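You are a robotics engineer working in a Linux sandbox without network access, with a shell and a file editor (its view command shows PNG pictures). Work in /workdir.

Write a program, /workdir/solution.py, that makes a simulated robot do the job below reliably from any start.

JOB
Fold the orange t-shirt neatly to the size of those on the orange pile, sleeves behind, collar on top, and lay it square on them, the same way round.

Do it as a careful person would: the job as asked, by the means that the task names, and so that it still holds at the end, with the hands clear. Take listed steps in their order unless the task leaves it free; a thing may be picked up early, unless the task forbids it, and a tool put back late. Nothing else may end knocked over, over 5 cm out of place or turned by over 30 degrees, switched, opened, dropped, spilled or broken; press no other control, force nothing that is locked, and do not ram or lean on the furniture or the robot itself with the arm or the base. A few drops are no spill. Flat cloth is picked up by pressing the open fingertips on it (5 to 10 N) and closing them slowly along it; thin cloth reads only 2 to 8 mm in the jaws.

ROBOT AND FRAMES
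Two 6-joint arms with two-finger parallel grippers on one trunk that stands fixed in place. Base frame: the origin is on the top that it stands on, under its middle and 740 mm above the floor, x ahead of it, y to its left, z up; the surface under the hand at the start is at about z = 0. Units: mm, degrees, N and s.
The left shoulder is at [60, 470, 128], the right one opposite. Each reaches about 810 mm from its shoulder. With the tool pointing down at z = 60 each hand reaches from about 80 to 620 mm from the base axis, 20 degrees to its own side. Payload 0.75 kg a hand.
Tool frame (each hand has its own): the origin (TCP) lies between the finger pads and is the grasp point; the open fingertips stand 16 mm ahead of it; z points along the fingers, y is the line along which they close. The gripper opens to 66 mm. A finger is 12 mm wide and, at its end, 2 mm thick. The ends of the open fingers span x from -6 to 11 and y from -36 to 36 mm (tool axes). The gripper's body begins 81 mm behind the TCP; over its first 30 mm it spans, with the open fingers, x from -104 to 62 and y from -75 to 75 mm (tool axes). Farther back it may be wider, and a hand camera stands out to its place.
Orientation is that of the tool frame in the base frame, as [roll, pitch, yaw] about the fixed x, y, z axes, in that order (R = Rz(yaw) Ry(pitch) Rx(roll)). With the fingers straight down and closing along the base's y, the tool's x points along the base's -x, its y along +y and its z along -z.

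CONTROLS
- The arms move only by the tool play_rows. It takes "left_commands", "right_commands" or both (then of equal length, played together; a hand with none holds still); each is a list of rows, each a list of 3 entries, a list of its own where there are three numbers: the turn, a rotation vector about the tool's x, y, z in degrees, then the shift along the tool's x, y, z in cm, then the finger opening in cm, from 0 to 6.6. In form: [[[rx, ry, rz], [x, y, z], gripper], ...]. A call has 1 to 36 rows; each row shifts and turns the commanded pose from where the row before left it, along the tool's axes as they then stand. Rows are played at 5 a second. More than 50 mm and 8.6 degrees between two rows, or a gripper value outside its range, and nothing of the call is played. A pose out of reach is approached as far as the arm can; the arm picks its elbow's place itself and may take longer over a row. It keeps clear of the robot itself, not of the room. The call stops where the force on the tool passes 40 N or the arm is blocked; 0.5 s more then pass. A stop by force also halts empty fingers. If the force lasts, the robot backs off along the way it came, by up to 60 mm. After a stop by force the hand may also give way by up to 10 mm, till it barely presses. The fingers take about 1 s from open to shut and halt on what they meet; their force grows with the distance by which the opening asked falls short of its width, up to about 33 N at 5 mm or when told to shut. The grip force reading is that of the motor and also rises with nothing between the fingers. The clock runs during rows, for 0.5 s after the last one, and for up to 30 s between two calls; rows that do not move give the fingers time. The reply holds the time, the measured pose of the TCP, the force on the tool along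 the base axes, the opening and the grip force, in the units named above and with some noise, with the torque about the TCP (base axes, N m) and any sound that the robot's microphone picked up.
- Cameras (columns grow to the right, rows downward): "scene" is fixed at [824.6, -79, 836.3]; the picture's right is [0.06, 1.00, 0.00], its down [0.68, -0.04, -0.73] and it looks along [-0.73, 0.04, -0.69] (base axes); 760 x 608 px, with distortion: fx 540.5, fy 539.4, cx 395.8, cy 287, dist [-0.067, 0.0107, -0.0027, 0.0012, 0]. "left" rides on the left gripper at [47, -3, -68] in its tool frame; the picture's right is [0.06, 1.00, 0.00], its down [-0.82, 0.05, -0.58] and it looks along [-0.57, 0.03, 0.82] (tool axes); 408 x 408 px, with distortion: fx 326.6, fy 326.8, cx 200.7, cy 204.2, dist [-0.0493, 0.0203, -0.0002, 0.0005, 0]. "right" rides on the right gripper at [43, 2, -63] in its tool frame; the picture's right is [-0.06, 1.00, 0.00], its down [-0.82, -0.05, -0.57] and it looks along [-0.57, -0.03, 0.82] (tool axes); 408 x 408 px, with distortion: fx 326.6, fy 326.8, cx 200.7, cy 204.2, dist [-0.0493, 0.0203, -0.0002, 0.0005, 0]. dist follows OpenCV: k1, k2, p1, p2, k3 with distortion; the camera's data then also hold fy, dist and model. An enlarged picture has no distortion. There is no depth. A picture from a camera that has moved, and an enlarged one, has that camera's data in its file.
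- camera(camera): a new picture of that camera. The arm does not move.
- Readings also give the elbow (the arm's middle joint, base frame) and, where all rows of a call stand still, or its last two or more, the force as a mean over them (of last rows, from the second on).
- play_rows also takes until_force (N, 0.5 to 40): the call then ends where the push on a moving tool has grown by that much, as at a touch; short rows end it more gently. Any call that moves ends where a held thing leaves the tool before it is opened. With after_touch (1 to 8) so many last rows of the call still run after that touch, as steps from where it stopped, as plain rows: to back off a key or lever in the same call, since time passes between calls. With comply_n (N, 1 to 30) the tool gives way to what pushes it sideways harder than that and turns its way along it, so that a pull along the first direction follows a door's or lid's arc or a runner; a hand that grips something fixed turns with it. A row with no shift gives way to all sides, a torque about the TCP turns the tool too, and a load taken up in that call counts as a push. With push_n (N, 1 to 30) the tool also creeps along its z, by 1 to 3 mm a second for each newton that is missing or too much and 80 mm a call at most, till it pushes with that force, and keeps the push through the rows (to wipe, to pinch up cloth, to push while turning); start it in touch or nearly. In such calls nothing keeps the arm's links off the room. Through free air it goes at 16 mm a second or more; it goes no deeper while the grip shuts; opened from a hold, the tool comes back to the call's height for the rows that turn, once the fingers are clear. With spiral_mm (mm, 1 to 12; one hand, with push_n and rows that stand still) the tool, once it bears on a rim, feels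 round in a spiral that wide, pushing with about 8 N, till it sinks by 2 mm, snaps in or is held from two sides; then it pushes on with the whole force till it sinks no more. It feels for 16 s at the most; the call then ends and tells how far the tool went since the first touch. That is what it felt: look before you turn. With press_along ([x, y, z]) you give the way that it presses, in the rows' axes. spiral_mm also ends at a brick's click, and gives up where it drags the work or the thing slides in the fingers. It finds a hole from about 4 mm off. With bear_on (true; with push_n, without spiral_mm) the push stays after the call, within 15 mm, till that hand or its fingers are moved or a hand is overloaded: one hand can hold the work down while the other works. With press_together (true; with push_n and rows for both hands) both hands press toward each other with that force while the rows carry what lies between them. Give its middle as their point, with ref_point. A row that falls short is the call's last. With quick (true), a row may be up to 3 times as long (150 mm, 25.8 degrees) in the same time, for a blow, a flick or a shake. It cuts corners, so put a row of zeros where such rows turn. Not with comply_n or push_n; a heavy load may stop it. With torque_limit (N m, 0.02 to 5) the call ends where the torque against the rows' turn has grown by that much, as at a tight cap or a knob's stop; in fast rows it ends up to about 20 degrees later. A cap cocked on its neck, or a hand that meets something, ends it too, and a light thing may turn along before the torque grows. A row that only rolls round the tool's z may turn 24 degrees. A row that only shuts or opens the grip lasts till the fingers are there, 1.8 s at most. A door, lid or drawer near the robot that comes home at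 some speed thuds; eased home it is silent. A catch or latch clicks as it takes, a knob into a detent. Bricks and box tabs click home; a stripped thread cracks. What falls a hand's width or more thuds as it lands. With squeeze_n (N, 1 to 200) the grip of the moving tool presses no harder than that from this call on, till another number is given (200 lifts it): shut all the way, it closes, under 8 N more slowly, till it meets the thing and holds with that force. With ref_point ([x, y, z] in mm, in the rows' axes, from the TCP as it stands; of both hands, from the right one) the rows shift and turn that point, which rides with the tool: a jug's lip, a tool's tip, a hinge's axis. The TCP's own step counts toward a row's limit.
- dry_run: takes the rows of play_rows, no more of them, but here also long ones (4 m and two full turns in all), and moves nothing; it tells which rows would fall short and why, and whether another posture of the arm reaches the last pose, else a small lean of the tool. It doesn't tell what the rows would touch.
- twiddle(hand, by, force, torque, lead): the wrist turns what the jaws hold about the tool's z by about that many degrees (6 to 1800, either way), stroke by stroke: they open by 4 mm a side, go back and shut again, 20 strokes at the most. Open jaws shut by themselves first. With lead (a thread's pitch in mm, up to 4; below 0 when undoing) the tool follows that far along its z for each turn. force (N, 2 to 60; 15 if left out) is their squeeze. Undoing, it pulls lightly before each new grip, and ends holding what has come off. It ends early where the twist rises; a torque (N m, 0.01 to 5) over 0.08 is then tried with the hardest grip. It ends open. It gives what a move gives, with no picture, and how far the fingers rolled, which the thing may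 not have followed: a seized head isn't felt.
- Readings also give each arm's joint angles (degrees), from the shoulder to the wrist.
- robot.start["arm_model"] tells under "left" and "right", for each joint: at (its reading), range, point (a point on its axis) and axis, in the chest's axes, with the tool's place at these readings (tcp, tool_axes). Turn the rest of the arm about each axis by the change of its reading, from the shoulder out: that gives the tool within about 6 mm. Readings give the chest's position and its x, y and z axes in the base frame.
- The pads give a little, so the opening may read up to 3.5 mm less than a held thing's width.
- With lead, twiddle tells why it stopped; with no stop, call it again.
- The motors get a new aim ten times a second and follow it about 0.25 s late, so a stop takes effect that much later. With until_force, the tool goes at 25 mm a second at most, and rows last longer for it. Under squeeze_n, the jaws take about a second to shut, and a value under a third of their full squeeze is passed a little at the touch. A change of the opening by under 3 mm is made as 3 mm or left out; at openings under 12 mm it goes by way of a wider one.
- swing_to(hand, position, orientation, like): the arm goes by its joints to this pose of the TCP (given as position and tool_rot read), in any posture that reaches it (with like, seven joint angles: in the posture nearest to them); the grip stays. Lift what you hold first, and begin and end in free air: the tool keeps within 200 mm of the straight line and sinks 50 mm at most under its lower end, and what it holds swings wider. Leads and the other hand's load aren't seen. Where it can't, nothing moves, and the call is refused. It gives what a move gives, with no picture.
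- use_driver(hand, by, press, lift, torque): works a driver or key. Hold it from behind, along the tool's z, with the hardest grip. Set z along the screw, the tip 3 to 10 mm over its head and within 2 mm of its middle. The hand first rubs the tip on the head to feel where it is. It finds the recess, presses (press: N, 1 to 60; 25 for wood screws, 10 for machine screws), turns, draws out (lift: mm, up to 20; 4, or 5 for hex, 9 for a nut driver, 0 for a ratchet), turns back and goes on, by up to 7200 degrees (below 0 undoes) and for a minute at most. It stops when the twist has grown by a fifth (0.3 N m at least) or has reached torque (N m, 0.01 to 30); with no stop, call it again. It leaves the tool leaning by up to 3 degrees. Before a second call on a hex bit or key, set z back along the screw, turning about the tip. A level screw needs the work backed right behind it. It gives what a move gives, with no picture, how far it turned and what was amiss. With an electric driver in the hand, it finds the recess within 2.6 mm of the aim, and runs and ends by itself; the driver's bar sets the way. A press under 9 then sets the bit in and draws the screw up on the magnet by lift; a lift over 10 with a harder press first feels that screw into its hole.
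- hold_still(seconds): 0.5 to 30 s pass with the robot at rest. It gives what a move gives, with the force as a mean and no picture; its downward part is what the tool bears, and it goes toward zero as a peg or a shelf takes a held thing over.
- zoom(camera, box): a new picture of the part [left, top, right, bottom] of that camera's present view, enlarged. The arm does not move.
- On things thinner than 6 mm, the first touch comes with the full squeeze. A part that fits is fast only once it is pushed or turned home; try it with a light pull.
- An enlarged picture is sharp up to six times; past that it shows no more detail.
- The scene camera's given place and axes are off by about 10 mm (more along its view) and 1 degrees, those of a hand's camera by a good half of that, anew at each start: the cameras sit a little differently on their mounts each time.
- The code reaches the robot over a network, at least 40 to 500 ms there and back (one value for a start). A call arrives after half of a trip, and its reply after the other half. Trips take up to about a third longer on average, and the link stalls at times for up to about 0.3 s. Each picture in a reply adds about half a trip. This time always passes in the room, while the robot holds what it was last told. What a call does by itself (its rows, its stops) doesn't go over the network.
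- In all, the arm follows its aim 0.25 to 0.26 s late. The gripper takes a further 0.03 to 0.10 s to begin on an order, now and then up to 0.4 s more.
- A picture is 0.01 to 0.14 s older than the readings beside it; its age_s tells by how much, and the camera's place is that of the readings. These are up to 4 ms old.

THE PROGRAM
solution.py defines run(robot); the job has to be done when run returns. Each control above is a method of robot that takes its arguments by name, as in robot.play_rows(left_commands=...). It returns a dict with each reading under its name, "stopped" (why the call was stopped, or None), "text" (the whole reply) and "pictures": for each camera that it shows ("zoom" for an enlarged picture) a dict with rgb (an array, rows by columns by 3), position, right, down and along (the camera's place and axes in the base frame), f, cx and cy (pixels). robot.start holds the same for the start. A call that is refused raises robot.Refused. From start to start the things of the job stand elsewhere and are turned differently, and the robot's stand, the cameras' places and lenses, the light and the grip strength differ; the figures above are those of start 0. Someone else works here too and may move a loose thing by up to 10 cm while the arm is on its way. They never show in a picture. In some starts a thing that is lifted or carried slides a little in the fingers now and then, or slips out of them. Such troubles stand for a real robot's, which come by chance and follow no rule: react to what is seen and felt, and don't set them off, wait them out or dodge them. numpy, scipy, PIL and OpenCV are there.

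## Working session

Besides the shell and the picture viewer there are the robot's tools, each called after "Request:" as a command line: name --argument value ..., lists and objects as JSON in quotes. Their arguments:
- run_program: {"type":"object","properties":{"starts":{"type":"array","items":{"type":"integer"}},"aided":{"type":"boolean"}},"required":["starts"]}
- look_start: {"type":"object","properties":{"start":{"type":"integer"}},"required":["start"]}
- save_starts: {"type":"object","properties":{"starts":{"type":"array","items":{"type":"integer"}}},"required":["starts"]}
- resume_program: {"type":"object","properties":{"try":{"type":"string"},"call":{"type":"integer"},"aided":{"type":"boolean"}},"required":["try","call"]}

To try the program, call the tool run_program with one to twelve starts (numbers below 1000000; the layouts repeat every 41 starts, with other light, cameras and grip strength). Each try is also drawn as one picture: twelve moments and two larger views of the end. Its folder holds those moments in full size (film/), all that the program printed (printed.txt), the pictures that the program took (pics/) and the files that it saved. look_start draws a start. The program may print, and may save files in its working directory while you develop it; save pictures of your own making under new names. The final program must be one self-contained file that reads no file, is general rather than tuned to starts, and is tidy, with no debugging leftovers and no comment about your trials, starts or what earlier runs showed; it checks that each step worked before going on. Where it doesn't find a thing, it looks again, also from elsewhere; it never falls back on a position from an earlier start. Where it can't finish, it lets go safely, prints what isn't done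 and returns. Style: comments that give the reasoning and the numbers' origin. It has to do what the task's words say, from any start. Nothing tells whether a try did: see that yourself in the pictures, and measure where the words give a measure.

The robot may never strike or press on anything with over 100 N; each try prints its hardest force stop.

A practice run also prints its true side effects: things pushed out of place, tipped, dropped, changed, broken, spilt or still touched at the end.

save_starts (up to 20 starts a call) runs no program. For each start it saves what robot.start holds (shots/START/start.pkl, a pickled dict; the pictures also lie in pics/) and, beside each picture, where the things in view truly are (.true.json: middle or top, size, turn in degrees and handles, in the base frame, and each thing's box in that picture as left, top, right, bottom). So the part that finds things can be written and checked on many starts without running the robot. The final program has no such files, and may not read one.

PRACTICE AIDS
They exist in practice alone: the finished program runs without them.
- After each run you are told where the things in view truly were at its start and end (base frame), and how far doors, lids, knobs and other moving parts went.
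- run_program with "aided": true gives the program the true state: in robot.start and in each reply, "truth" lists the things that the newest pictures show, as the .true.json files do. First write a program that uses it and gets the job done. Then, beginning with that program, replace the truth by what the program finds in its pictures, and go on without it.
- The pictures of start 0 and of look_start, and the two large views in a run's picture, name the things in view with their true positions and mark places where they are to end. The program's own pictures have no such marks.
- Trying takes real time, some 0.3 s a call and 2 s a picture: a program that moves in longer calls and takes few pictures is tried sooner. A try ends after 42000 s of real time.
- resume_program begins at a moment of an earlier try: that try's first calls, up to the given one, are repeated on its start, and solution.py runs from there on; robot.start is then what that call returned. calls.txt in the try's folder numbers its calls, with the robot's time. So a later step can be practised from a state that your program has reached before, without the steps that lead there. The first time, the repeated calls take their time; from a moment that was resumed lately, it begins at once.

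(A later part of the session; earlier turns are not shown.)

View /tmp/a.png

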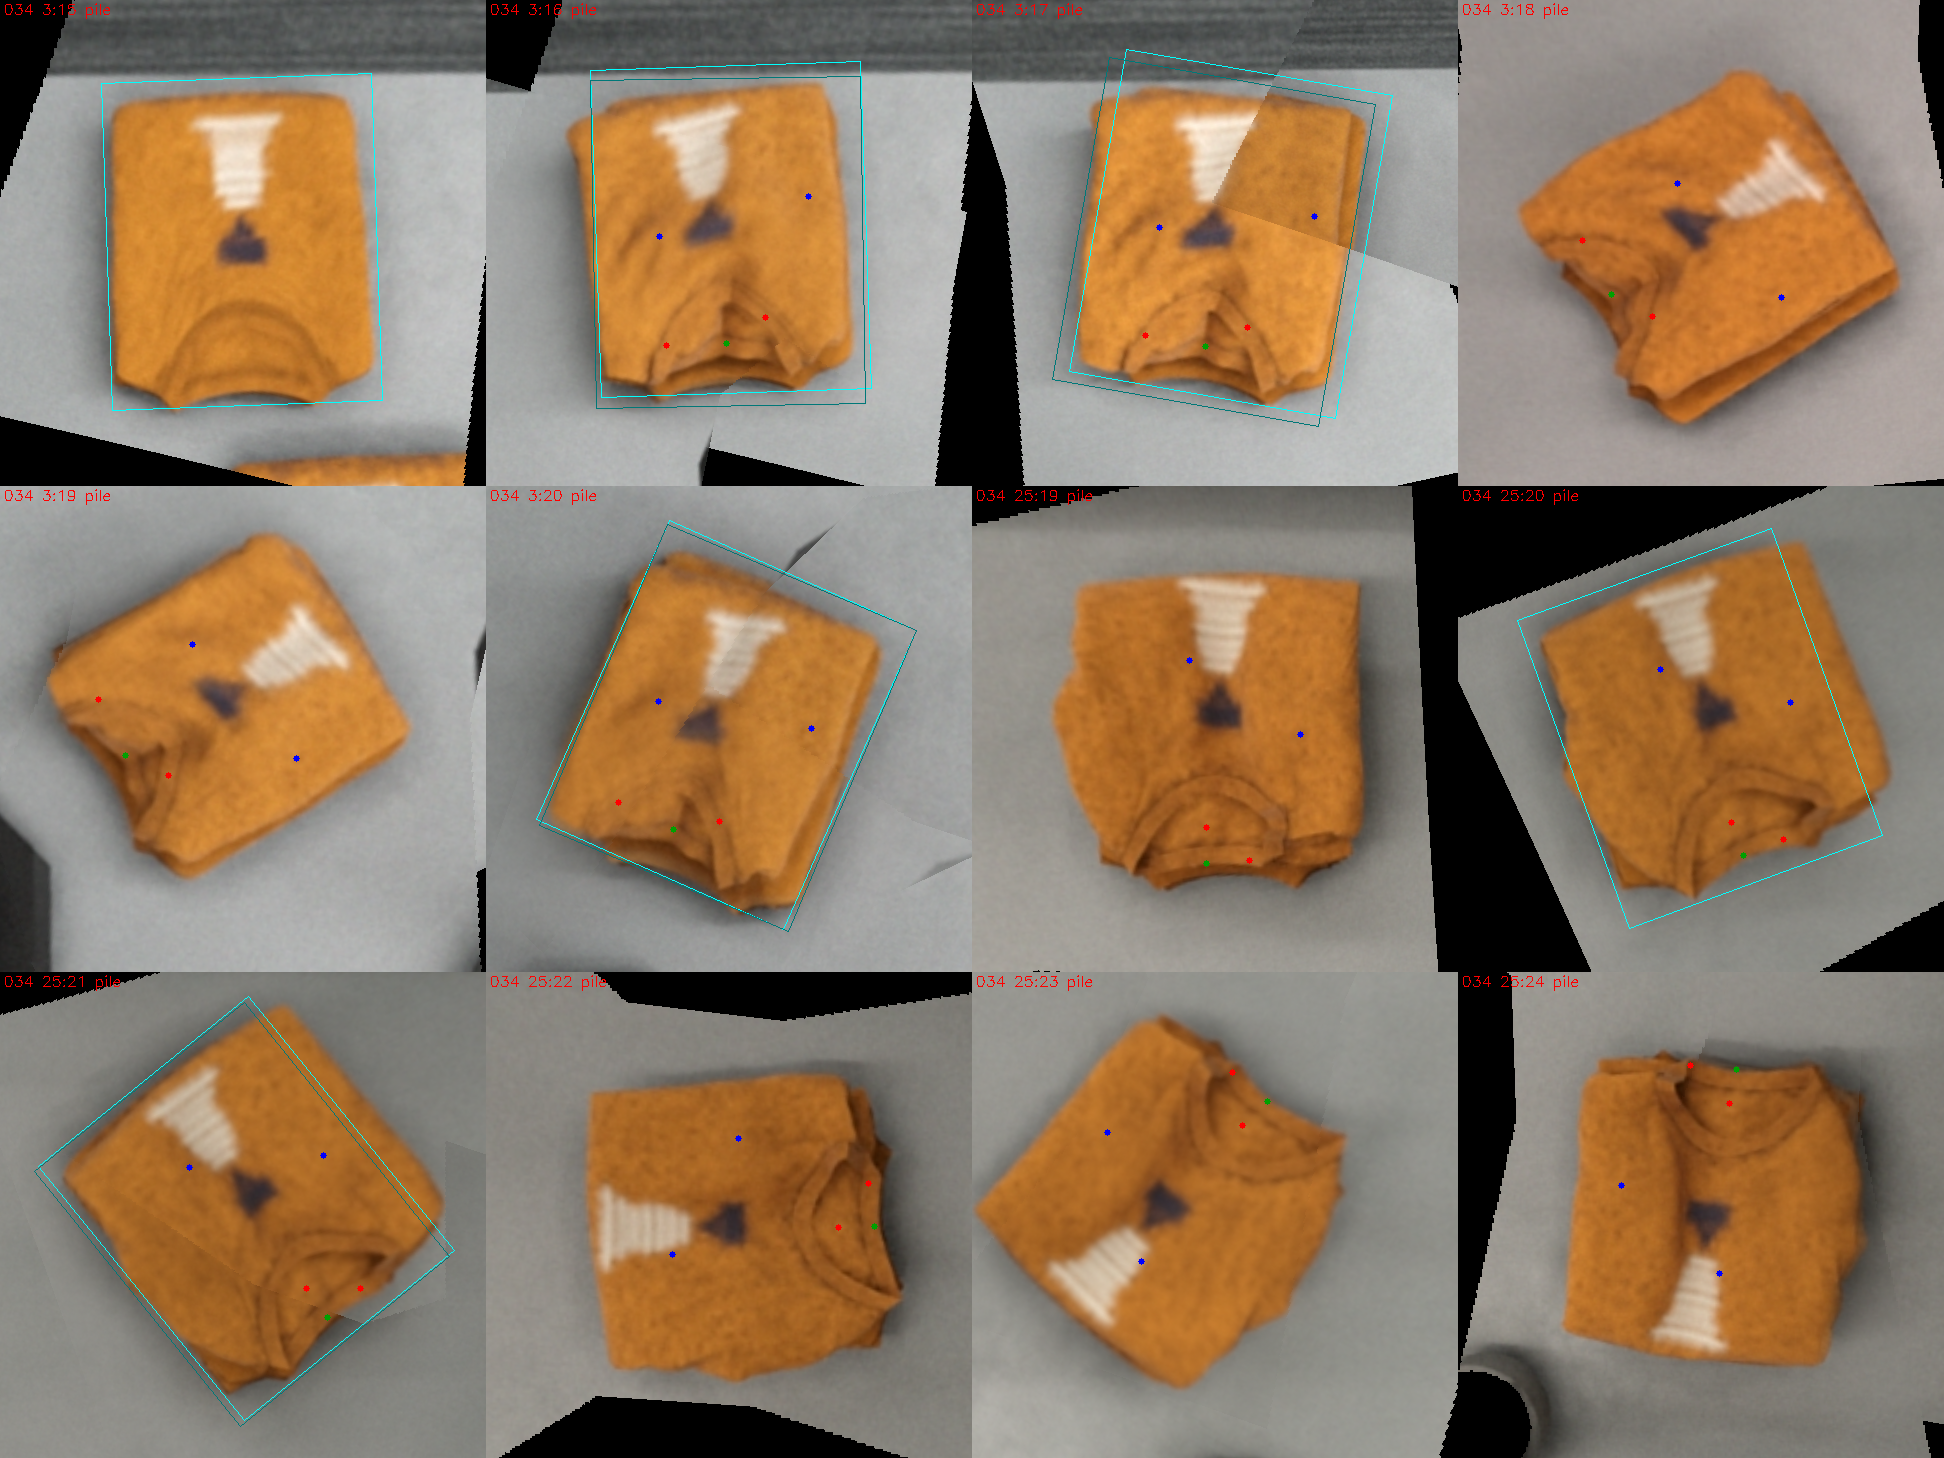

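View /workdir/runs/034_start3/film.png

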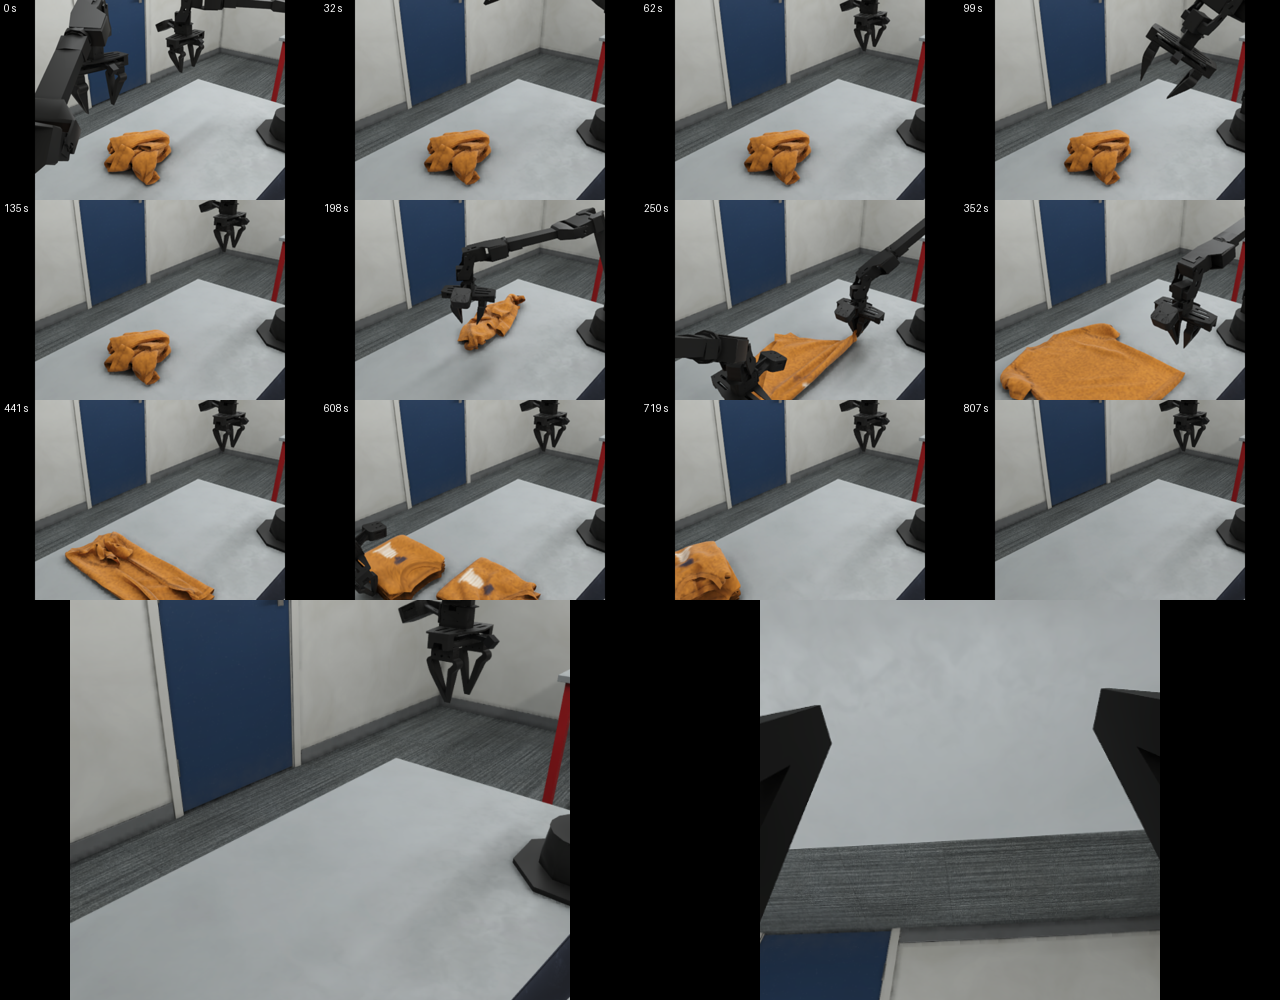

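```bash
cd /workdir/dev; cat u.py w.py
```

```text
# ---------------------------------------------------------------------------
# Sliding the pile
# ---------------------------------------------------------------------------
# The pile may lie where the shirt has to be spread, or where only one arm reaches. So it is slid
# aside, or within reach of both, and back to its place in the end. Pushed by two open fingertips
# it moves like a car: straight on or in a bend, but hardly sideways.

PUSH_Z = 1.5         # any higher, and the fingertips would slip in between the shirts
PUSH_RUN = 32.0      # they come down this far behind the pile
PUSH_LEANS = (16.0, 24.0, 32.0)  # the least lean keeps the tips down best; more keeps the hand off the top shirt
SPIN_RADIUS = 105.0  # how far from its middle the pile bears on the table, on average
HOPELESS = 36.0      # in pushes, the cost of a pose that leads nowhere
# A lattice of poses: x, y and heading.
LATTICE_FROM, LATTICE_STEP, LATTICE_SHAPE = np.array([-120.0, -700.0, 0.0]), np.array([20.0, 20.0, 10.0]), (42, 71, 36)
LATTICE = LATTICE_FROM + LATTICE_STEP * np.moveaxis(np.indices(LATTICE_SHAPE), 0, -1)


def lattice_cells(poses):
    cells = np.rint((poses - LATTICE_FROM) / LATTICE_STEP).astype(np.int32)
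    return np.ravel_multi_index(tuple(np.moveaxis(cells, -1, 0)), LATTICE_SHAPE, mode=('clip', 'clip', 'wrap'))


def lattice_value(values, poses):
    cells = np.moveaxis((poses - LATTICE_FROM) / LATTICE_STEP, -1, 0)
    return ndimage.map_coordinates(values.reshape(LATTICE_SHAPE), cells, order=1, mode='grid-wrap')


def composed(poses, local):
    """Poses (..., n, 3) given in the axes of other poses (..., 3), in the table's axes."""
    return np.concatenate([placed(local[..., :2], poses[..., :2], directions_of(poses[..., 2])),
                           poses[..., None, 2:] + local[..., 2:]], -1)


@cache
def push_reach(hand):
    """Whether the hand can push, at each pose of the lattice."""
    axes = [tool_axes(LATTICE[0, 0, :, 2] + 90 * (1 - flip), flip * lean) for flip in (1, -1) for lean in PUSH_LEANS[::2]]
    return np.any([reaches(hand, lifted(LATTICE[..., :2], PUSH_Z), each, 36) for each in axes], 0).ravel()


class Pushes:
    """A set of pushes on the pile's four sides, in its own axes."""

    def __init__(self, pile, lengths, swings, slants, count):
        """swings: how far it turns. slants: its course off the side's normal; at more than
        about 10 degrees the fingertips would slip along the cloth."""
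        face, length, swing, slant = (part.reshape(-1, 1) for part in np.meshgrid([0, 90, 180, 270], lengths, swings, slants))
        depth, breadth = np.where(face % 180 == 0, [[[pile.length]], [[pile.width]]], [[[pile.width]], [[pile.length]]]) / 2
        # To turn the pile, the force has to pass its middle on the outside of the bend.
        aside = -SPIN_RADIUS**2 * np.radians(swing) / length - depth * np.tan(np.radians(slant))
        most = breadth - FULLY_OPEN / 2 - 18
        parts = np.r_[0, np.linspace(0, 1, count)]
        chords = length * parts * np.sinc(swing * parts / 360)
        ways = np.dstack([chords[..., None] * directions_of(face + slant + swing * parts / 2), swing * parts])
        contacts = np.dstack(np.broadcast_arrays(-depth - PUSH_RUN * (np.arange(count + 1) == 0), np.clip(aside, -most, most), 0))
        fingers = composed(ways + face[..., None] * (0, 0, 1), contacts[:, :, None])[:, :, 0]
        good = (np.abs(aside) < most + 15)[:, 0]
        self.ways, self.fingers = ways[good, 2:], fingers[good]
        self.costs = (1 + length / 600 + (slant / 10)**2 + 0.3 * (aside / 70)**2)[good, 0]
        # A long push misses by about a step of the lattice.
        self.doubts = np.minimum(length / 300 + np.abs(swing) / 120, 1)[good, 0]


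class Haul:
    """How many pushes it takes from every pose of the pile to a goal, misses included."""

    def __init__(self, room, pile, shirt, goal_costs):
        """shirt: a box to keep clear of, or None. goal_costs rates poses; inf where they are no goal."""
        self.shirt, self.goal_costs, self.visited = shirt, goal_costs, []
        to_shirt = signed_distance(polygon_mask(shirt.corners())) if shirt else np.full(TO_ROBOT.shape, 999.0)
        # On a short table the pile may stand out over the far edge a little.
        to_far = room.far_edge - GRID[..., 0]
        clearance = np.minimum.reduce([TO_ROBOT, room.to_ends + 15, to_shirt - 8, to_far + np.clip(590 - room.far_edge, 0, 75)])
        gaps = np.ravel([map_value(clearance, placed(pile.rim(), part[..., :2], directions_of(part[..., 2]))).min(-1)
                         for part in LATTICE])
        on_table = (room.far_edge - LATTICE[..., 0] > 55).ravel()
        self.risks = np.where((gaps > -16) & on_table, (np.maximum(25 - gaps, 0) / 22)**2, np.inf)
        free = map_value(np.minimum.reduce([TO_ROBOT - 25, room.to_ends + 15, to_far - 15, to_shirt - 25]), LATTICE[..., :2]) > 0
        self.pushable = [free.ravel() & push_reach(hand) for hand in HANDS]

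        pushes = Pushes(pile, [20, 40, 70, 110, 160, 220], [0, 10, -10, 20, -20, 40, -40, 60, -60], [0], 5)
        states = np.nonzero(np.isfinite(self.risks))[0]
        poses = LATTICE.reshape(-1, 3)
        moves = []
        for chunk in np.array_split(states, 1 + len(states) // 200):
            costs, ends = self._outcomes(poses[chunk], pushes)
            moves.append((chunk, np.float32(costs), np.int32(lattice_cells(ends))))
        goals = goal_costs(poses[states])
        self.further, values = np.full((2, len(self.risks)), HOPELESS, np.float32)
        for _ in range(24):
            values[states] = np.minimum(goals, self.further[states])
            self.blurred = ndimage.gaussian_filter(values.reshape(LATTICE_SHAPE), (0.8, 0.8, 0.5), mode='wrap').ravel()
            at_risk = self.blurred - values
            for chunk, costs, ends in moves:
                self.further[chunk] = (costs + values[ends] + pushes.doubts * at_risk[ends]).min(1, initial=HOPELESS)

    def _outcomes(self, poses, pushes):
        """For each of the poses and each push: its cost, and the pose after it."""
        ways = composed(poses[:, None], pushes.ways)
        fingers = lattice_cells(composed(poses[:, None], pushes.fingers))
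        possible = np.any([pushable[fingers].all(-1) for pushable in self.pushable], 0)
        return np.where(possible, pushes.costs + self.risks[lattice_cells(ways)].max(-1), np.inf), ways[:, :, -1]

    def remaining(self, poses):
        return lattice_value(self.blurred, poses)

    def next_push(self, pile):
        """The Carry of the best push from here, with the pose that it should lead to; or None."""
        pushes = Pushes(pile, np.arange(16.0, 235, 12), np.arange(-60.0, 61, 4), [0, 5, -5], 11)
        (costs,), (ends,) = self._outcomes(pile.pose[None], pushes)
        # The lattice may promise more than the arms can do; they must not go to and fro for that.
        self.visited.append(pile.pose)
        again = sum((distance(ends[:, :2], pose[:2]) < 35) & (np.abs(wrap(ends[:, 2] - pose[2])) < 10) for pose in self.visited)
        values = np.minimum(self.goal_costs(ends), lattice_value(self.further, ends) + 1.5 * again)
        totals = costs + values + pushes.doubts * np.maximum(self.remaining(ends) - values, 0)

        def build(n):
            poses = composed(pile.pose, pushes.fingers[n])
            # The fingers are to touch the pile, the rest of the hand is not.
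            boxes = [(pile, 2, slice(len(HAND_BALLS) - 2))] + [(self.shirt,)] * bool(self.shirt)
            for lean in PUSH_LEANS:
                way = np.c_[lifted(poses[:, :2], 0.0), poses[:, 2], np.full(len(poses), lean)]
                if carry := easiest(Carry({hand: way}, FULLY_OPEN, 20.0, (0,), level=True, give=9.0, hover_z=125.0, boxes=boxes)
                                    for hand in HANDS):
                    carry.leads_to = ends[n]
                    log('  push to', ends[n], 'total %.1f' % totals[n], 'lean', lean)  #D
                    return carry
            return None

        traits = pushes.fingers[:, (0, -1)].reshape(-1, 6) / 25
        return first_possible(np.where(totals < HOPELESS - 6, 8 * totals, np.inf), build, traits, tries=60)


def push(arms, carry):
    (hand, path), = carry.paths.items()
    hover(arms, carry)
    felt = feel_table(arms, carry.postures(1))
    count = np.clip(distance(*carry.ways[hand][[2, -1], :2]) // 45, 1, 5)
    stretches = [[1, 2], *np.array_split(np.arange(3, len(path)), int(count))]
    glide(arms, [[carry.postures(number) for number in stretch] for stretch in stretches],
          {hand: felt[hand] + PUSH_Z}, carry.pace, most=(32, 9))
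    let_go(arms, [hand], FULLY_OPEN, {hand: np.r_[-24 * toward(carry.ways[hand][-1, 3]), 12]})


# ---------------------------------------------------------------------------
# Onto the pile
# ---------------------------------------------------------------------------
# Hung from one hand a folded shirt falls apart, and dragged it shoves the pile's top shirt off.
# So each hand slides a finger under one side, near the collar, and holds all layers there.

SCOOP_TILT, SCOOP_OPENING = -55.0, 60.0  # any flatter, and the finger rail would meet the table
SCOOP_RUN, SCOOP_DEPTH = 24.0, 36.0      # the lower finger glides from this far outside to this far under
# From the lower fingertip to the middle between both, forward and up.
SCOOP_AHEAD, SCOOP_RISE = (SCOOP_OPENING / 2 + 1) * toward(-SCOOP_TILT)
FROM_FOLD = 148.0  # the hem's half still reaches between the fingers
TAUT = 5.0         # each hand draws this far outward, or the shirt sags between them
RELEASE_Z = 31.0   # over the pile; the lower finger drops as the jaws open and must not drag it
# The fold meets the pile first; from there the hands swing down toward the collar's end. Rows of
# how far from the fold's end and how high they are, as parts of the length that hangs.
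LAY_ARC = np.array([[0.1, 1.1], [0.15, 0.92], [0.45, 0.75], [0.72, 0.52], [0.9, 0.28], [1.0, 0.0]])


def scoop_hand(stack, side):
    return 'left' if side * stack.up[0] > 0 else 'right'


def plan_transfer(stack, mask, pile):
    """The Carry that takes the folded shirt from the table onto the pile, or None."""
    spine = stack.point(np.array([FROM_FOLD - stack.length / 2, 0.0]))
    first = heading(stack.up)
    last = first + wrap(heading(pile.up) - first)
    fold_end = pile.centre - (stack.length + pile.length) / 4 * pile.up
    arc = [[*(fold_end + along * pile.up), pile.top + max(high + 12, RELEASE_Z), last] for along, high in FROM_FOLD * LAY_ARC]
    poses = np.vstack([[*spine, 70, first], [*(spine - 20 * stack.up), 140, first],
                       smooth([[*(spine - 40 * stack.up), arc[0][2], first], arc[0]], 80), arc[1:]])
    ways = {}
    for side in (1, -1):
        out = side * left_of(stack.up)
        reach = edge_at(mask, spine, out) - SCOOP_AHEAD
        rows = [[*(spine + (reach + step) * out), SCOOP_RISE, first] for step in (SCOOP_RUN, -SCOOP_DEPTH)]
        rows += [[*((x, y) + side * (reach - SCOOP_DEPTH + TAUT * (z > 70)) * toward(angle + 90)), z, angle]
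                 for x, y, z, angle in poses]
        ways[scoop_hand(stack, side)] = np.c_[np.array(rows) + [0, 0, 0, 90 * side - 90],
                                              np.tile([0, SCOOP_TILT], (len(rows), 1))]
    return easiest([Carry(ways, SCOOP_OPENING, 22.0, (0,), give=20.0, boxes=[(pile, slice(5))])])


def transfer_costs(stack, pile, poses):
    """For many poses of the pile: below 1 where both hands reach it, even if a push should miss by
    a few centimetres, else inf. That is just behind the fold, since the hands need the room at the sides."""
    gap = -stack.local(poses[:, :2])[:, 0] - (stack.length + pile.length) / 2
    # Off the middle, the far arm reaches best when the collar points outward a little.
    askew = wrap(poses[:, 2] - 180 + 0.11 * poses[:, 1])
    costs = np.max(np.abs([(gap - 42) / 28, poses[:, 1] / 110, askew / 14]), 0)
    return np.where(costs < 1, costs, np.inf)


def scoop(arms, carry):
    hover(arms, carry)
    felt = feel_table(arms, carry.postures(1))
    # A tilted finger jams if it presses while it slides, so it keeps 2 mm above the table.
    steps = [[{hand: shifted(hand, path[1], part * (carry.ways[hand][1] - carry.ways[hand][0])[:3])
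               for hand, path in carry.paths.items()}] for part in np.linspace(0, 1, 6)]
    shut(arms, glide(arms, steps, {hand: height + 2 for hand, height in felt.items()}, 8))
    return felt


def transfer(arms, carry):
    felt = scoop(arms, carry)
    log('  scooped', {h: (arms.tip(h), arms.width(h)) for h in HANDS})  #D
    try:
        follow(arms, carry, 3, len(carry) - 5)
        glide(arms, [[carry.postures(number) for number in numbers] for numbers in ((-5,), (-4, -3), (-2,), (-1,))],
              felt, carry.pace)
        check_grip(arms, HANDS)
    except Blocked:
        # What a hand still holds goes back to the bare table, the way it came.
        reached = 1 + np.argmin(distance(carry.ways['left'][:, :3], arms.tip('left')))
        arms.play([(carry.postures(number), None, carry.pace) for number in range(max(reached, 3), 2, -1)])
        raise
    let_go(arms, HANDS, 30.0, {hand: np.r_[55 * toward(way[-1, 3] + 90), 16] for hand, way in carry.ways.items()})
```

```bash
cd /workdir/dev; cat a.py f.py
```

```text
# ---------------------------------------------------------------------------
# Taking hold of cloth and carrying it
# ---------------------------------------------------------------------------

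HOVER_Z = 85.0     # fingertips clear a heap
AIM_Z = 28.0       # here the lag of the soft joints is read and made up for
PRESS_Z = -3.0     # the cloth is met at 3 mm and the arm gives about 1 mm a newton: 5 to 10 N
PRESS_SLIDE = 5.0  # under that push the soft joints let the fingertips slide this far outward
FELT_MOST = 11.0   # the table is felt up to 7 mm higher than reckoned
EMPTY = 1.0        # shut jaws read 0, and 2 to 8 mm with cloth


def solve_path(hand, way, skew, flip, level, give, hover_z):
    """(strain, postures) that hover over the way's first row and go through all its rows, or None.
    The jaws are alike both ways round; flip -1 is the way round opposite to the rows' heading."""
    path, strains = [], []
    for *point, yaw, lean, tilt in [[*way[0, :2], way[0, 2] + hover_z, *way[0, 3:]], *way]:
        wish = (yaw + skew + 90 * (1 - flip), flip * lean, flip * tilt)
        q = posture(hand, np.array(point), wish[0], level or len(path) < 2, *wish[1:])
        if q is None or (path and np.abs(q - path[-1]).max() > 110):
            return None
        strains.append(1 - forward(hand, q)[3][:, 2] @ tool_axes(*wish)[:, 2])
        if path and strains[-1] > 1 - np.cos(np.radians(give)):
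            return None
        path.append(q)
    path = np.array(path)
    if not allowed(hand, np.vstack([between(a, b, 4) for a, b in zip(path, path[1:])]), leeway=5).all():
        return None
    return 3 * strains[1] + strains[-1] + np.mean(strains) + np.abs(path[:, 5]).max() / 1500 + abs(skew) / 100, path


def touches(hand, path, box, postures=slice(None), parts=slice(None)):
    """Whether these parts of the arm come within 5 mm of a box on the table, in these postures of the path."""
    centres = balls(hand, path[postures])[..., parts, :]
    beyond = np.concatenate([np.abs(box.local(centres[..., :2])) - (box.length / 2, box.width / 2),
                             centres[..., 2:] - box.top], -1)
    return (distance(np.maximum(beyond, 0), 0) < BALL_RADII[parts] + 5).any()


class Carry:
    """One grip with one or both hands, and the way that the fingertips go from there."""

    def __init__(self, ways, opening=44.0, pace=ROW_MM, skews=(0, 25, -25), level=False, give=180.0, hover_z=HOVER_Z,
                 boxes=()):
        """ways: for each hand rows of x, y, z, the heading of the ridge in its jaws, lean and tilt.
        skews: by how much the ridge may be turned where the arm could not reach otherwise.
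        level: the tilt is kept all the way. give: by how many degrees the fingers may point otherwise.
        boxes: things to keep clear of, each as the arguments of touches after the postures."""
        self.ways = {hand: np.pad(way, ((0, 0), (0, 6 - way.shape[1]))) for hand, way in ways.items()}
        self.opening, self.pace = opening, pace
        self.footprint = None  # points round where the cloth will lie
        self.paths, self.strain = {}, np.inf
        choices = []
        for hand, way in self.ways.items():
            found = []
            for skew in skews:
                if min((strain for strain, _ in found), default=1) > 0.6 or (len(ways) == 2 and len(skews) > 3):
                    found += filter(None, (solve_path(hand, way, skew, flip, level, give, hover_z) for flip in (1, -1)))
            found = [(strain, path) for strain, path in found if not any(touches(hand, path, *box) for box in boxes)]
            if not found:
                return
            choices.append(found)
        for chosen in sorted(product(*choices), key=lambda chosen: sum(strain for strain, _ in chosen)):
            paths = {hand: path for hand, (_, path) in zip(ways, chosen)}
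            if len(ways) == 1 or arm_gap(paths) > ARM_GAP:
                self.paths, self.strain = paths, sum(strain for strain, _ in chosen)
                return

    @property
    def possible(self):
        return np.isfinite(self.strain)

    def postures(self, number):
        """Number 0 hovers, number 1 is at the first row."""
        return {hand: path[number] for hand, path in self.paths.items()}

    def __len__(self):
        return 1 + len(next(iter(self.ways.values())))


def easiest(carries):
    return min((carry for carry in carries if carry and carry.possible), key=lambda carry: carry.strain, default=None)


def first_possible(costs, build, traits, tries=30):
    """The cheapest candidate that the arms can carry out. Those whose traits are less than 1
    from a failed one's would likely fail too, and so move down the list."""
    ranks = costs.copy()
    for _ in range(tries):
        number = np.argmin(ranks)
        if np.isinf(ranks[number]):
            break
        carry = build(number)
        if carry and carry.possible:
            carry.strain += costs[number] / 30
            return carry
        ranks[distance(traits, traits[number]) < 1] += 8
        ranks[number] = np.inf
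    return None


def pinch_strain(hand, points, yaws):
    """For many points at once: by how much the hand must lean to pinch there; inf where it cannot."""
    leans = np.arange(-45.0, 46, 15)
    strain = np.full(len(points), np.inf)
    for flip in (0, 180):
        axes = tool_axes(np.asarray(yaws, float)[..., None] + flip, leans)
        good = reaches(hand, lifted(points, 0.0)[:, None], axes, 36)
        strain = np.minimum(strain, np.where(good, 3 - 3 * np.cos(np.radians(leans)), np.inf).min(1))
    return strain


def shifted(hand, q, shift):
    """The posture with the hand shifted, but not turned."""
    _, _, tcp, axes = forward(hand, q)
    return inverse(hand, tcp + shift, axes)


def smooth(corners, spacing=70.0):
    """Rows along a polyline, no more than spacing mm and 45 degrees of heading apart."""
    corners = np.array(corners, float)
    rows = [corners[0]]
    for a, b in zip(corners, corners[1:]):
        count = max(1, distance(a[:3], b[:3]) / spacing, np.abs(a - b)[3:4].sum() / 45)
        rows += list(between(a, b, int(np.ceil(count))))
    return np.array(rows)


def hover(arms, carry):
    hands = list(carry.paths)
    for hand in HANDS:
        if hand not in hands:
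            arms.go_park(hand)
    for order in (hands, hands[::-1]):
        if all(arms.travel(hand, carry.paths[hand][0], carry.opening) for hand in order):
            return
        arms.go_park()
    raise Blocked('no way to the cloth')


def check_grip(arms, hands):
    if min(arms.width(hand) for hand in hands) < EMPTY:
        raise Blocked('no cloth in the fingers')


def shut(arms, postures):
    arms.play([(postures, 0.0, ROW_MM)])
    arms.holding = set(postures)
    check_grip(arms, postures)


def press_z(hand, q):
    """The arm is the stiffer the nearer to its foot it presses."""
    return np.interp(distance(fingertip(hand, q)[:2], SHOULDER[hand][:2]), [230, 420], [0, PRESS_Z])


def pinch(arms, carry):
    hover(arms, carry)
    down = carry.postures(1)
    over = {hand: shifted(hand, q, [0, 0, AIM_Z]) for hand, q in down.items()}
    arms.play([(over, None, 30)])
    pressed = {}
    for hand, q in down.items():
        lag = np.clip(fingertip(hand, over[hand]) - arms.tip(hand), -10, 10)
        inward = unit(SHOULDER[hand][:2] - arms.tip(hand)[:2])
        pressed[hand] = shifted(hand, q, lag + [*PRESS_SLIDE * inward, press_z(hand, q)])
    arms.play([(pressed, None, 14)])
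    shut(arms, pressed)
    log('pinched', [(h, arms.tip(h), fingertip(h, down[h]), arms.width(h)) for h in down])  #D


def follow(arms, carry, first=2, last=None):
    arms.play([(carry.postures(number), None, carry.pace) for number in range(first, last or len(carry))])
    check_grip(arms, carry.paths)


def feel_table(arms, postures):
    """Sets the fingertips down where they should just meet the table, and tells how much higher they do."""
    over = {hand: shifted(hand, q, [0, 0, 22]) for hand, q in postures.items()}
    arms.play([(over, None, 20)])
    lags = {hand: np.clip(fingertip(hand, q) - arms.tip(hand), -10, 10) for hand, q in over.items()}
    arms.play([({hand: shifted(hand, q, lags[hand] + [0, 0, press_z(hand, q) + 1]) for hand, q in postures.items()}, None, 10)])
    felt = {hand: (arms.tip(hand) - fingertip(hand, q))[2] for hand, q in postures.items()}
    log('  felt', felt)  #D
    if max(felt.values()) > FELT_MOST:
        raise Blocked('the fingertips came down on something')
    return felt


def glide(arms, stretches, rises, pace, most=(np.inf, np.inf)):
    """Follows lists of postures, each hand higher by its rise. After each list the soft joints' lag
    is read and made up for. most: how far a hand may lag and ride up. Returns the last aims."""
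    lags = {hand: np.array([0, 0, 2.0]) for hand in rises}
    for stretch in stretches:
        aims = [{hand: shifted(hand, q, lags[hand] + [0, 0, rises[hand]]) for hand, q in postures.items()}
                for postures in stretch]
        arms.play([(postures, None, pace) for postures in aims])
        for hand, q in stretch[-1].items():
            short = fingertip(hand, q) + [0, 0, rises[hand]] - arms.tip(hand)
            if np.hypot(*short[:2]) > most[0] or -short[2] > most[1]:
                raise Blocked('the fingertips are held up')
            lags[hand] += np.array([0.5, 0.5, 0.8]) * np.clip(short, -8, 8)
    return aims[-1]


def let_go(arms, hands, opening, outs=None):
    """Opens a little, so as not to shove the cloth, draws the fingers out of it and rises.
    outs: each hand's way out; along its fingers if not given."""
    def next_step(postures, choices):
        postures = dict(postures)
        for hand, q in postures.items():
            postures[hand] = next((choice for choice in choices(hand, q) if allowed(hand, choice, 10)
                                   and arms.keeps_apart({**postures, hand: choice})), q)
        return postures

    def ways_out(hand, q):
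        out = outs[hand] if outs else np.array([0, 0, 4]) - 26 * forward(hand, q)[3][:, 2]
        return [shifted(hand, q, part * out) for part in (1, 0.6)]

    def ways_up(hand, q):
        # Where the arm is too short to rise straight, it swings up from the shoulder.
        return [shifted(hand, q, [0, 0, 65]), q - [0, 7, 0, 0, 0, 0], shifted(hand, q, [0, 0, 30])]

    here = {hand: arms.aim(hand) for hand in hands}
    free = next_step(here, ways_out)
    arms.holding = set()
    with suppress(Blocked):
        arms.play([(here, opening, ROW_MM)])
    with suppress(Blocked):
        arms.play([(free, None, 18), (next_step(free, ways_up), None, 30)])


def pinch_and_carry(arms, carry):
    pinch(arms, carry)
    follow(arms, carry)
    let_go(arms, list(carry.paths), carry.opening - 16)


def release(arms, hands, opening):
    """Lets go; cloth that a stopped move has left hanging is lowered first."""
    for hand in sorted(arms.holding):
        tip, lowered = arms.tip(hand), None
        if tip[2] > 130 and arms.width(hand) > EMPTY:
            lowered = posture(hand, np.r_[tip[:2], 100.0], heading(-forward(hand, arms.aim(hand))[3][:, 0]))
        if lowered is not None and len(arms.route(hand, lowered, floor=60.0) or ()) == 1:
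            with suppress(Blocked):
                arms.play([({hand: lowered}, None, 30)])
    let_go(arms, hands, opening)


# ---------------------------------------------------------------------------
# Where there is room
# ---------------------------------------------------------------------------

TO_ROBOT = np.minimum(distance(GRID, 0) - POLE_FOOT_RADIUS,
                      np.min([distance(GRID, SHOULDER[hand][:2]) for hand in HANDS], 0) - ARM_FOOT_RADIUS)


class Room:
    """The free part of the table."""

    def __init__(self, pile, far_edge):
        x, y = GRID[..., 0], GRID[..., 1]
        self.far_edge = far_edge
        self.to_ends = np.minimum.reduce([x + 70, y - FREE_Y[0] - WALL_GAP, FREE_Y[1] - WALL_GAP - y])
        self.to_edge = np.minimum(far_edge - x, self.to_ends)
        self.to_things = np.minimum(signed_distance(polygon_mask(pile.corners())) - 8, TO_ROBOT)
        self.clearance = np.minimum(self.to_things, self.to_edge)

    def crowding(self, points, margin=25.0):
        """How much points (..., n, 2) lack of their margin to anything."""
        return (np.maximum(margin - map_value(self.clearance, points), 0)**2).mean(-1)**0.5


def placings(step=30.0, angle_step=15.0):
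    """A grid of places and headings on the table: the places, the headings and their unit vectors."""
    x, y, angle = (part.ravel() for part in np.meshgrid(
        np.arange(30.0, 620, step), np.arange(-420.0, 421, step), np.arange(0.0, 360, angle_step)))
    return np.c_[x, y], angle, directions_of(angle)


def placed(shape, places, directions):
    """A shape (n, 2) at each of the places, its x along each of the directions."""
    lefts = directions[..., ::-1] * (-1, 1)
    return places[..., None, :] + shape[..., :1] * directions[..., None, :] + shape[..., 1:] * lefts[..., None, :]


def stretch(hand, points, easy=570.0):
    """How far points lie beyond where the hand reaches with its fingers about down."""
    far = distance(points, SHOULDER[hand][:2])
    return np.maximum(far - easy, 0) + np.maximum(230 - far, 0)


# ---------------------------------------------------------------------------
# Folding
# ---------------------------------------------------------------------------

SLEEVE_X = 318.0  # where along the pattern the sleeves are pinched
HEM_BITE = 24.0   # and how far from the hem the sides are; farther in, the corner flops back
# The side folds taper toward the hem. That gives the flaps there enough cloth to stay down,
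# and makes up for the width that the cross fold squeezes out of them.
HEM_TAPER = 8.0
SIDE_SPARE = -1.0  # the side folds lie this far beyond the pile's half width
STICKS_OUT = 22.0  # a smaller flap does not stay down when it is turned over
SIDE_LOOP, CROSS_LOOP = 33.0, 14.0  # cloth that the round of a fold and the pinched ridge take up
SHOULDER_Y = 68.0                   # the cross fold's grips hold both the shoulder and the sleeve's flap
COLLAR_EXTRA = 6.0                  # the collar's tips stand out beyond the shoulders
FOLD_X = 296.0                      # any nearer, and the hands could not lay the collar down beside the pole
# The arcs of the folds: part of the way, height as a part of the flap's length, part of the last tilt.
# A side goes over high, so that it hangs and does not shove the shirt.
SIDE_ARC = ((0, 0.3, 0), (0.2, 0.7, 0), (0.5, 0.87, 0.3), (0.8, 0.62, 0.7), (1.04, 0.2, 1), (1, 0, 1))
# The collar's half is let down hanging straight. If it leaned over, the sleeves would swing open under it.
CROSS_ARC = ((0.25, 0.5, 0), (0.5, 0.8, 0.2), (0.65, 0.58, 0.3), (0.8, 0.3, 0.5), (0.93, 0.12, 1), (1.03, 0.08, 1), (1, 0, 1))
CROSS_LOW = ((0.2, 0.28, 0.2), (0.5, 0.33, 0.6), (0.65, 0.28, 0.8), (0.8, 0.18, 1), (0.93, 0.1, 1), (1.03, 0.08, 1), (1, 0, 1))  #D


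def fold_place(room):
    """Where both hands reach all of the flat shirt: straight ahead, hem near, the collar on the table."""
    return Lie(np.clip(room.far_edge - NECK_SIDE[0] - 6, 85, 122) + PATTERN_MIDDLE[0], 0.0, 0.0)


def edge_at(mask, start, direction):
    """How far from start the mask ends along direction."""
    steps = np.arange(0.0, 320)
    return steps[map_value(mask, start + steps[:, None] * direction) > 0.5].max(initial=0)


def side_edges(lie, mask, side, stations):
    """How far the shirt reaches to one side of its middle line at these x of the pattern."""
    return np.array([edge_at(mask, lie.unfolded(np.array([x, 0.0])), side * left_of(lie.up)) for x in stations])


def tracked(lie, mask, open_sides):
    """The pattern's place from the parts of the outline that no fold has changed."""
    points = outline(mask)
    numbers = before = np.r_[lie.origin, lie.angle]
    for tolerance in (12, 5, 3):
        x, y = Lie(*numbers).on_pattern(points).T
        use = (x > 370) & (np.abs(y) < 72)
        for side in open_sides:
            use |= (x > 45) & (x < 225) & (side * y > 0)
        if use.sum() < 30:
            break
        # The collar alone tells little of the angle; without a side, the hem is taken to have stayed.
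        def misfit(n):
            hem_moved = Lie(*before).on_pattern(Lie(*n).unfolded(np.zeros(2)))[1]
            return np.r_[Lie(*n).outline_distance(points[use]), np.full(0 if open_sides else 20, hem_moved)]
        numbers = least_squares(misfit, numbers, loss='cauchy', f_scale=tolerance, x_scale=(1, 1, 0.3)).x
    return Lie(*numbers)


def along_strip(lie, mask):
    """The Lie moved onto the middle line of the strip that the side folds have left."""
    stations = np.arange(130.0, 380, 20)
    middles = (side_edges(lie, mask, 1, stations) - side_edges(lie, mask, -1, stations)) / 2
    slope, offset = np.polyfit(stations - PATTERN_MIDDLE[0], middles, 1)
    return Lie(*(lie.origin + offset * left_of(lie.up)), lie.angle + np.degrees(np.arctan(slope)))


def fold_way(edge, goal, inward, bite, opening, arc, land, last_tilt):
    """The way that turns the cloth's edge over from edge to goal. The inner finger bites this far
    in from the edge and the outer one stands on the table, so little cloth is gathered.
    The fingers end at the height land, pointing back at the fold, as the cloth runs."""
    start, end = edge + bite * inward, goal - bite * inward
    free = distance(start, end) / 2 + 5
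    rows = [[*(start - opening / 2 * inward), 0, 0]]
    rows += [[*(start + part * (end - start)), land + height * free, swing * last_tilt] for part, height, swing in arc]
    return np.array([[x, y, z, heading(inward) - 90, 0, tilt] for x, y, z, tilt in rows])


def side_way(lie, side, x, reach, goal, last_tilt):
    """The way for the edge at x of the pattern, from reach to goal beside the middle line."""
    edge, landing = lie.unfolded(np.array([[x, side * reach], [x, side * goal]]))
    return fold_way(edge, landing, -side * left_of(lie.up), 25.0, 36.0, SIDE_ARC, 14.0, last_tilt)


def plan_side_fold(lie, side, grips):
    """One or both hands turn a side over. grips: (x, reach, goal) for each, the hem's first."""
    options = []
    for tilt in (-50.0, -25.0, 0.0):
        ways = [side_way(lie, side, *grip, tilt if grip[0] > 150 else -45.0) for grip in grips]
        # The far hand comes across to the hem, which it only reaches with its jaws askew.
        options += [Carry(dict(zip(hands, ways)), 36.0, 22.0, (0, 25, -25, 45, -45)) for hands in (HANDS, HANDS[::-1])]
        for carry in options[-2:]:
            carry.strain += (50 + tilt) / 500
    return easiest(options)


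def cross_fold_x(length):
    """Where on the pattern to fold across, for the collar's half to come out this long."""
    return NECK_SIDE[0] - length - COLLAR_EXTRA - CROSS_LOOP


def tow_for(lie, length):
    """By how much the strip has to be drawn away from the robot before it is folded across."""
    return max(FOLD_X - lie.unfolded(np.array([cross_fold_x(length), 0.0]))[0], 0) * lie.up


def plan_cross_fold(lie, edges, length):
    """Both hands turn the shoulders at edges over onto the hem."""
    fold, tow = cross_fold_x(length), tow_for(lie, length)
    ways = []
    for edge, opposite in zip(edges, edges[::-1]):
        x, y = lie.on_pattern(edge)
        goal = lie.unfolded(np.array([2 * fold + CROSS_LOOP - x, y]))
        way = fold_way(edge + tow, goal + tow, -lie.up, 38.0, 44.0, CROSS_ARC, 22.0, -40.0)[[0, *range(len(CROSS_ARC) + 1)]]
        # The pinch itself draws the cloth on by some 14 mm, which the tow need not.
        way[0, :2] -= tow
        way[1, :3] += [*(-14 * lie.up), 20]
        # The hands are wider than the grips are apart, so their fingers lean toward each other.
        way[:, 4] = np.sign(toward(way[0, 3]) @ (opposite - edge))
        ways.append(way)
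    # A lean that had to change on the way would twist the shoulder.
    for give, skews, leans in ((9.0, (0,), (30, 38, 46)), (16.0, (0,), (38, 46, 54)), (30.0, (0, 20, -20), (38, 46))):
        for lean, hands in product(leans, (HANDS, HANDS[::-1])):
            carry = Carry({hand: way * [1, 1, 1, 1, lean, 1] for hand, way in zip(hands, ways)}, 44.0, 30.0, skews, give=give)
            if carry.possible:
                return carry
    return None


def folded_at(lie, pile):
    """Where the folded shirt will lie."""
    middle = lie.unfolded(np.array([cross_fold_x(pile.length) - pile.length / 2, 0.0])) + tow_for(lie, pile.length)
    return Stack(middle, -lie.up, pile.width, pile.length, FOLDED_TOP)
```

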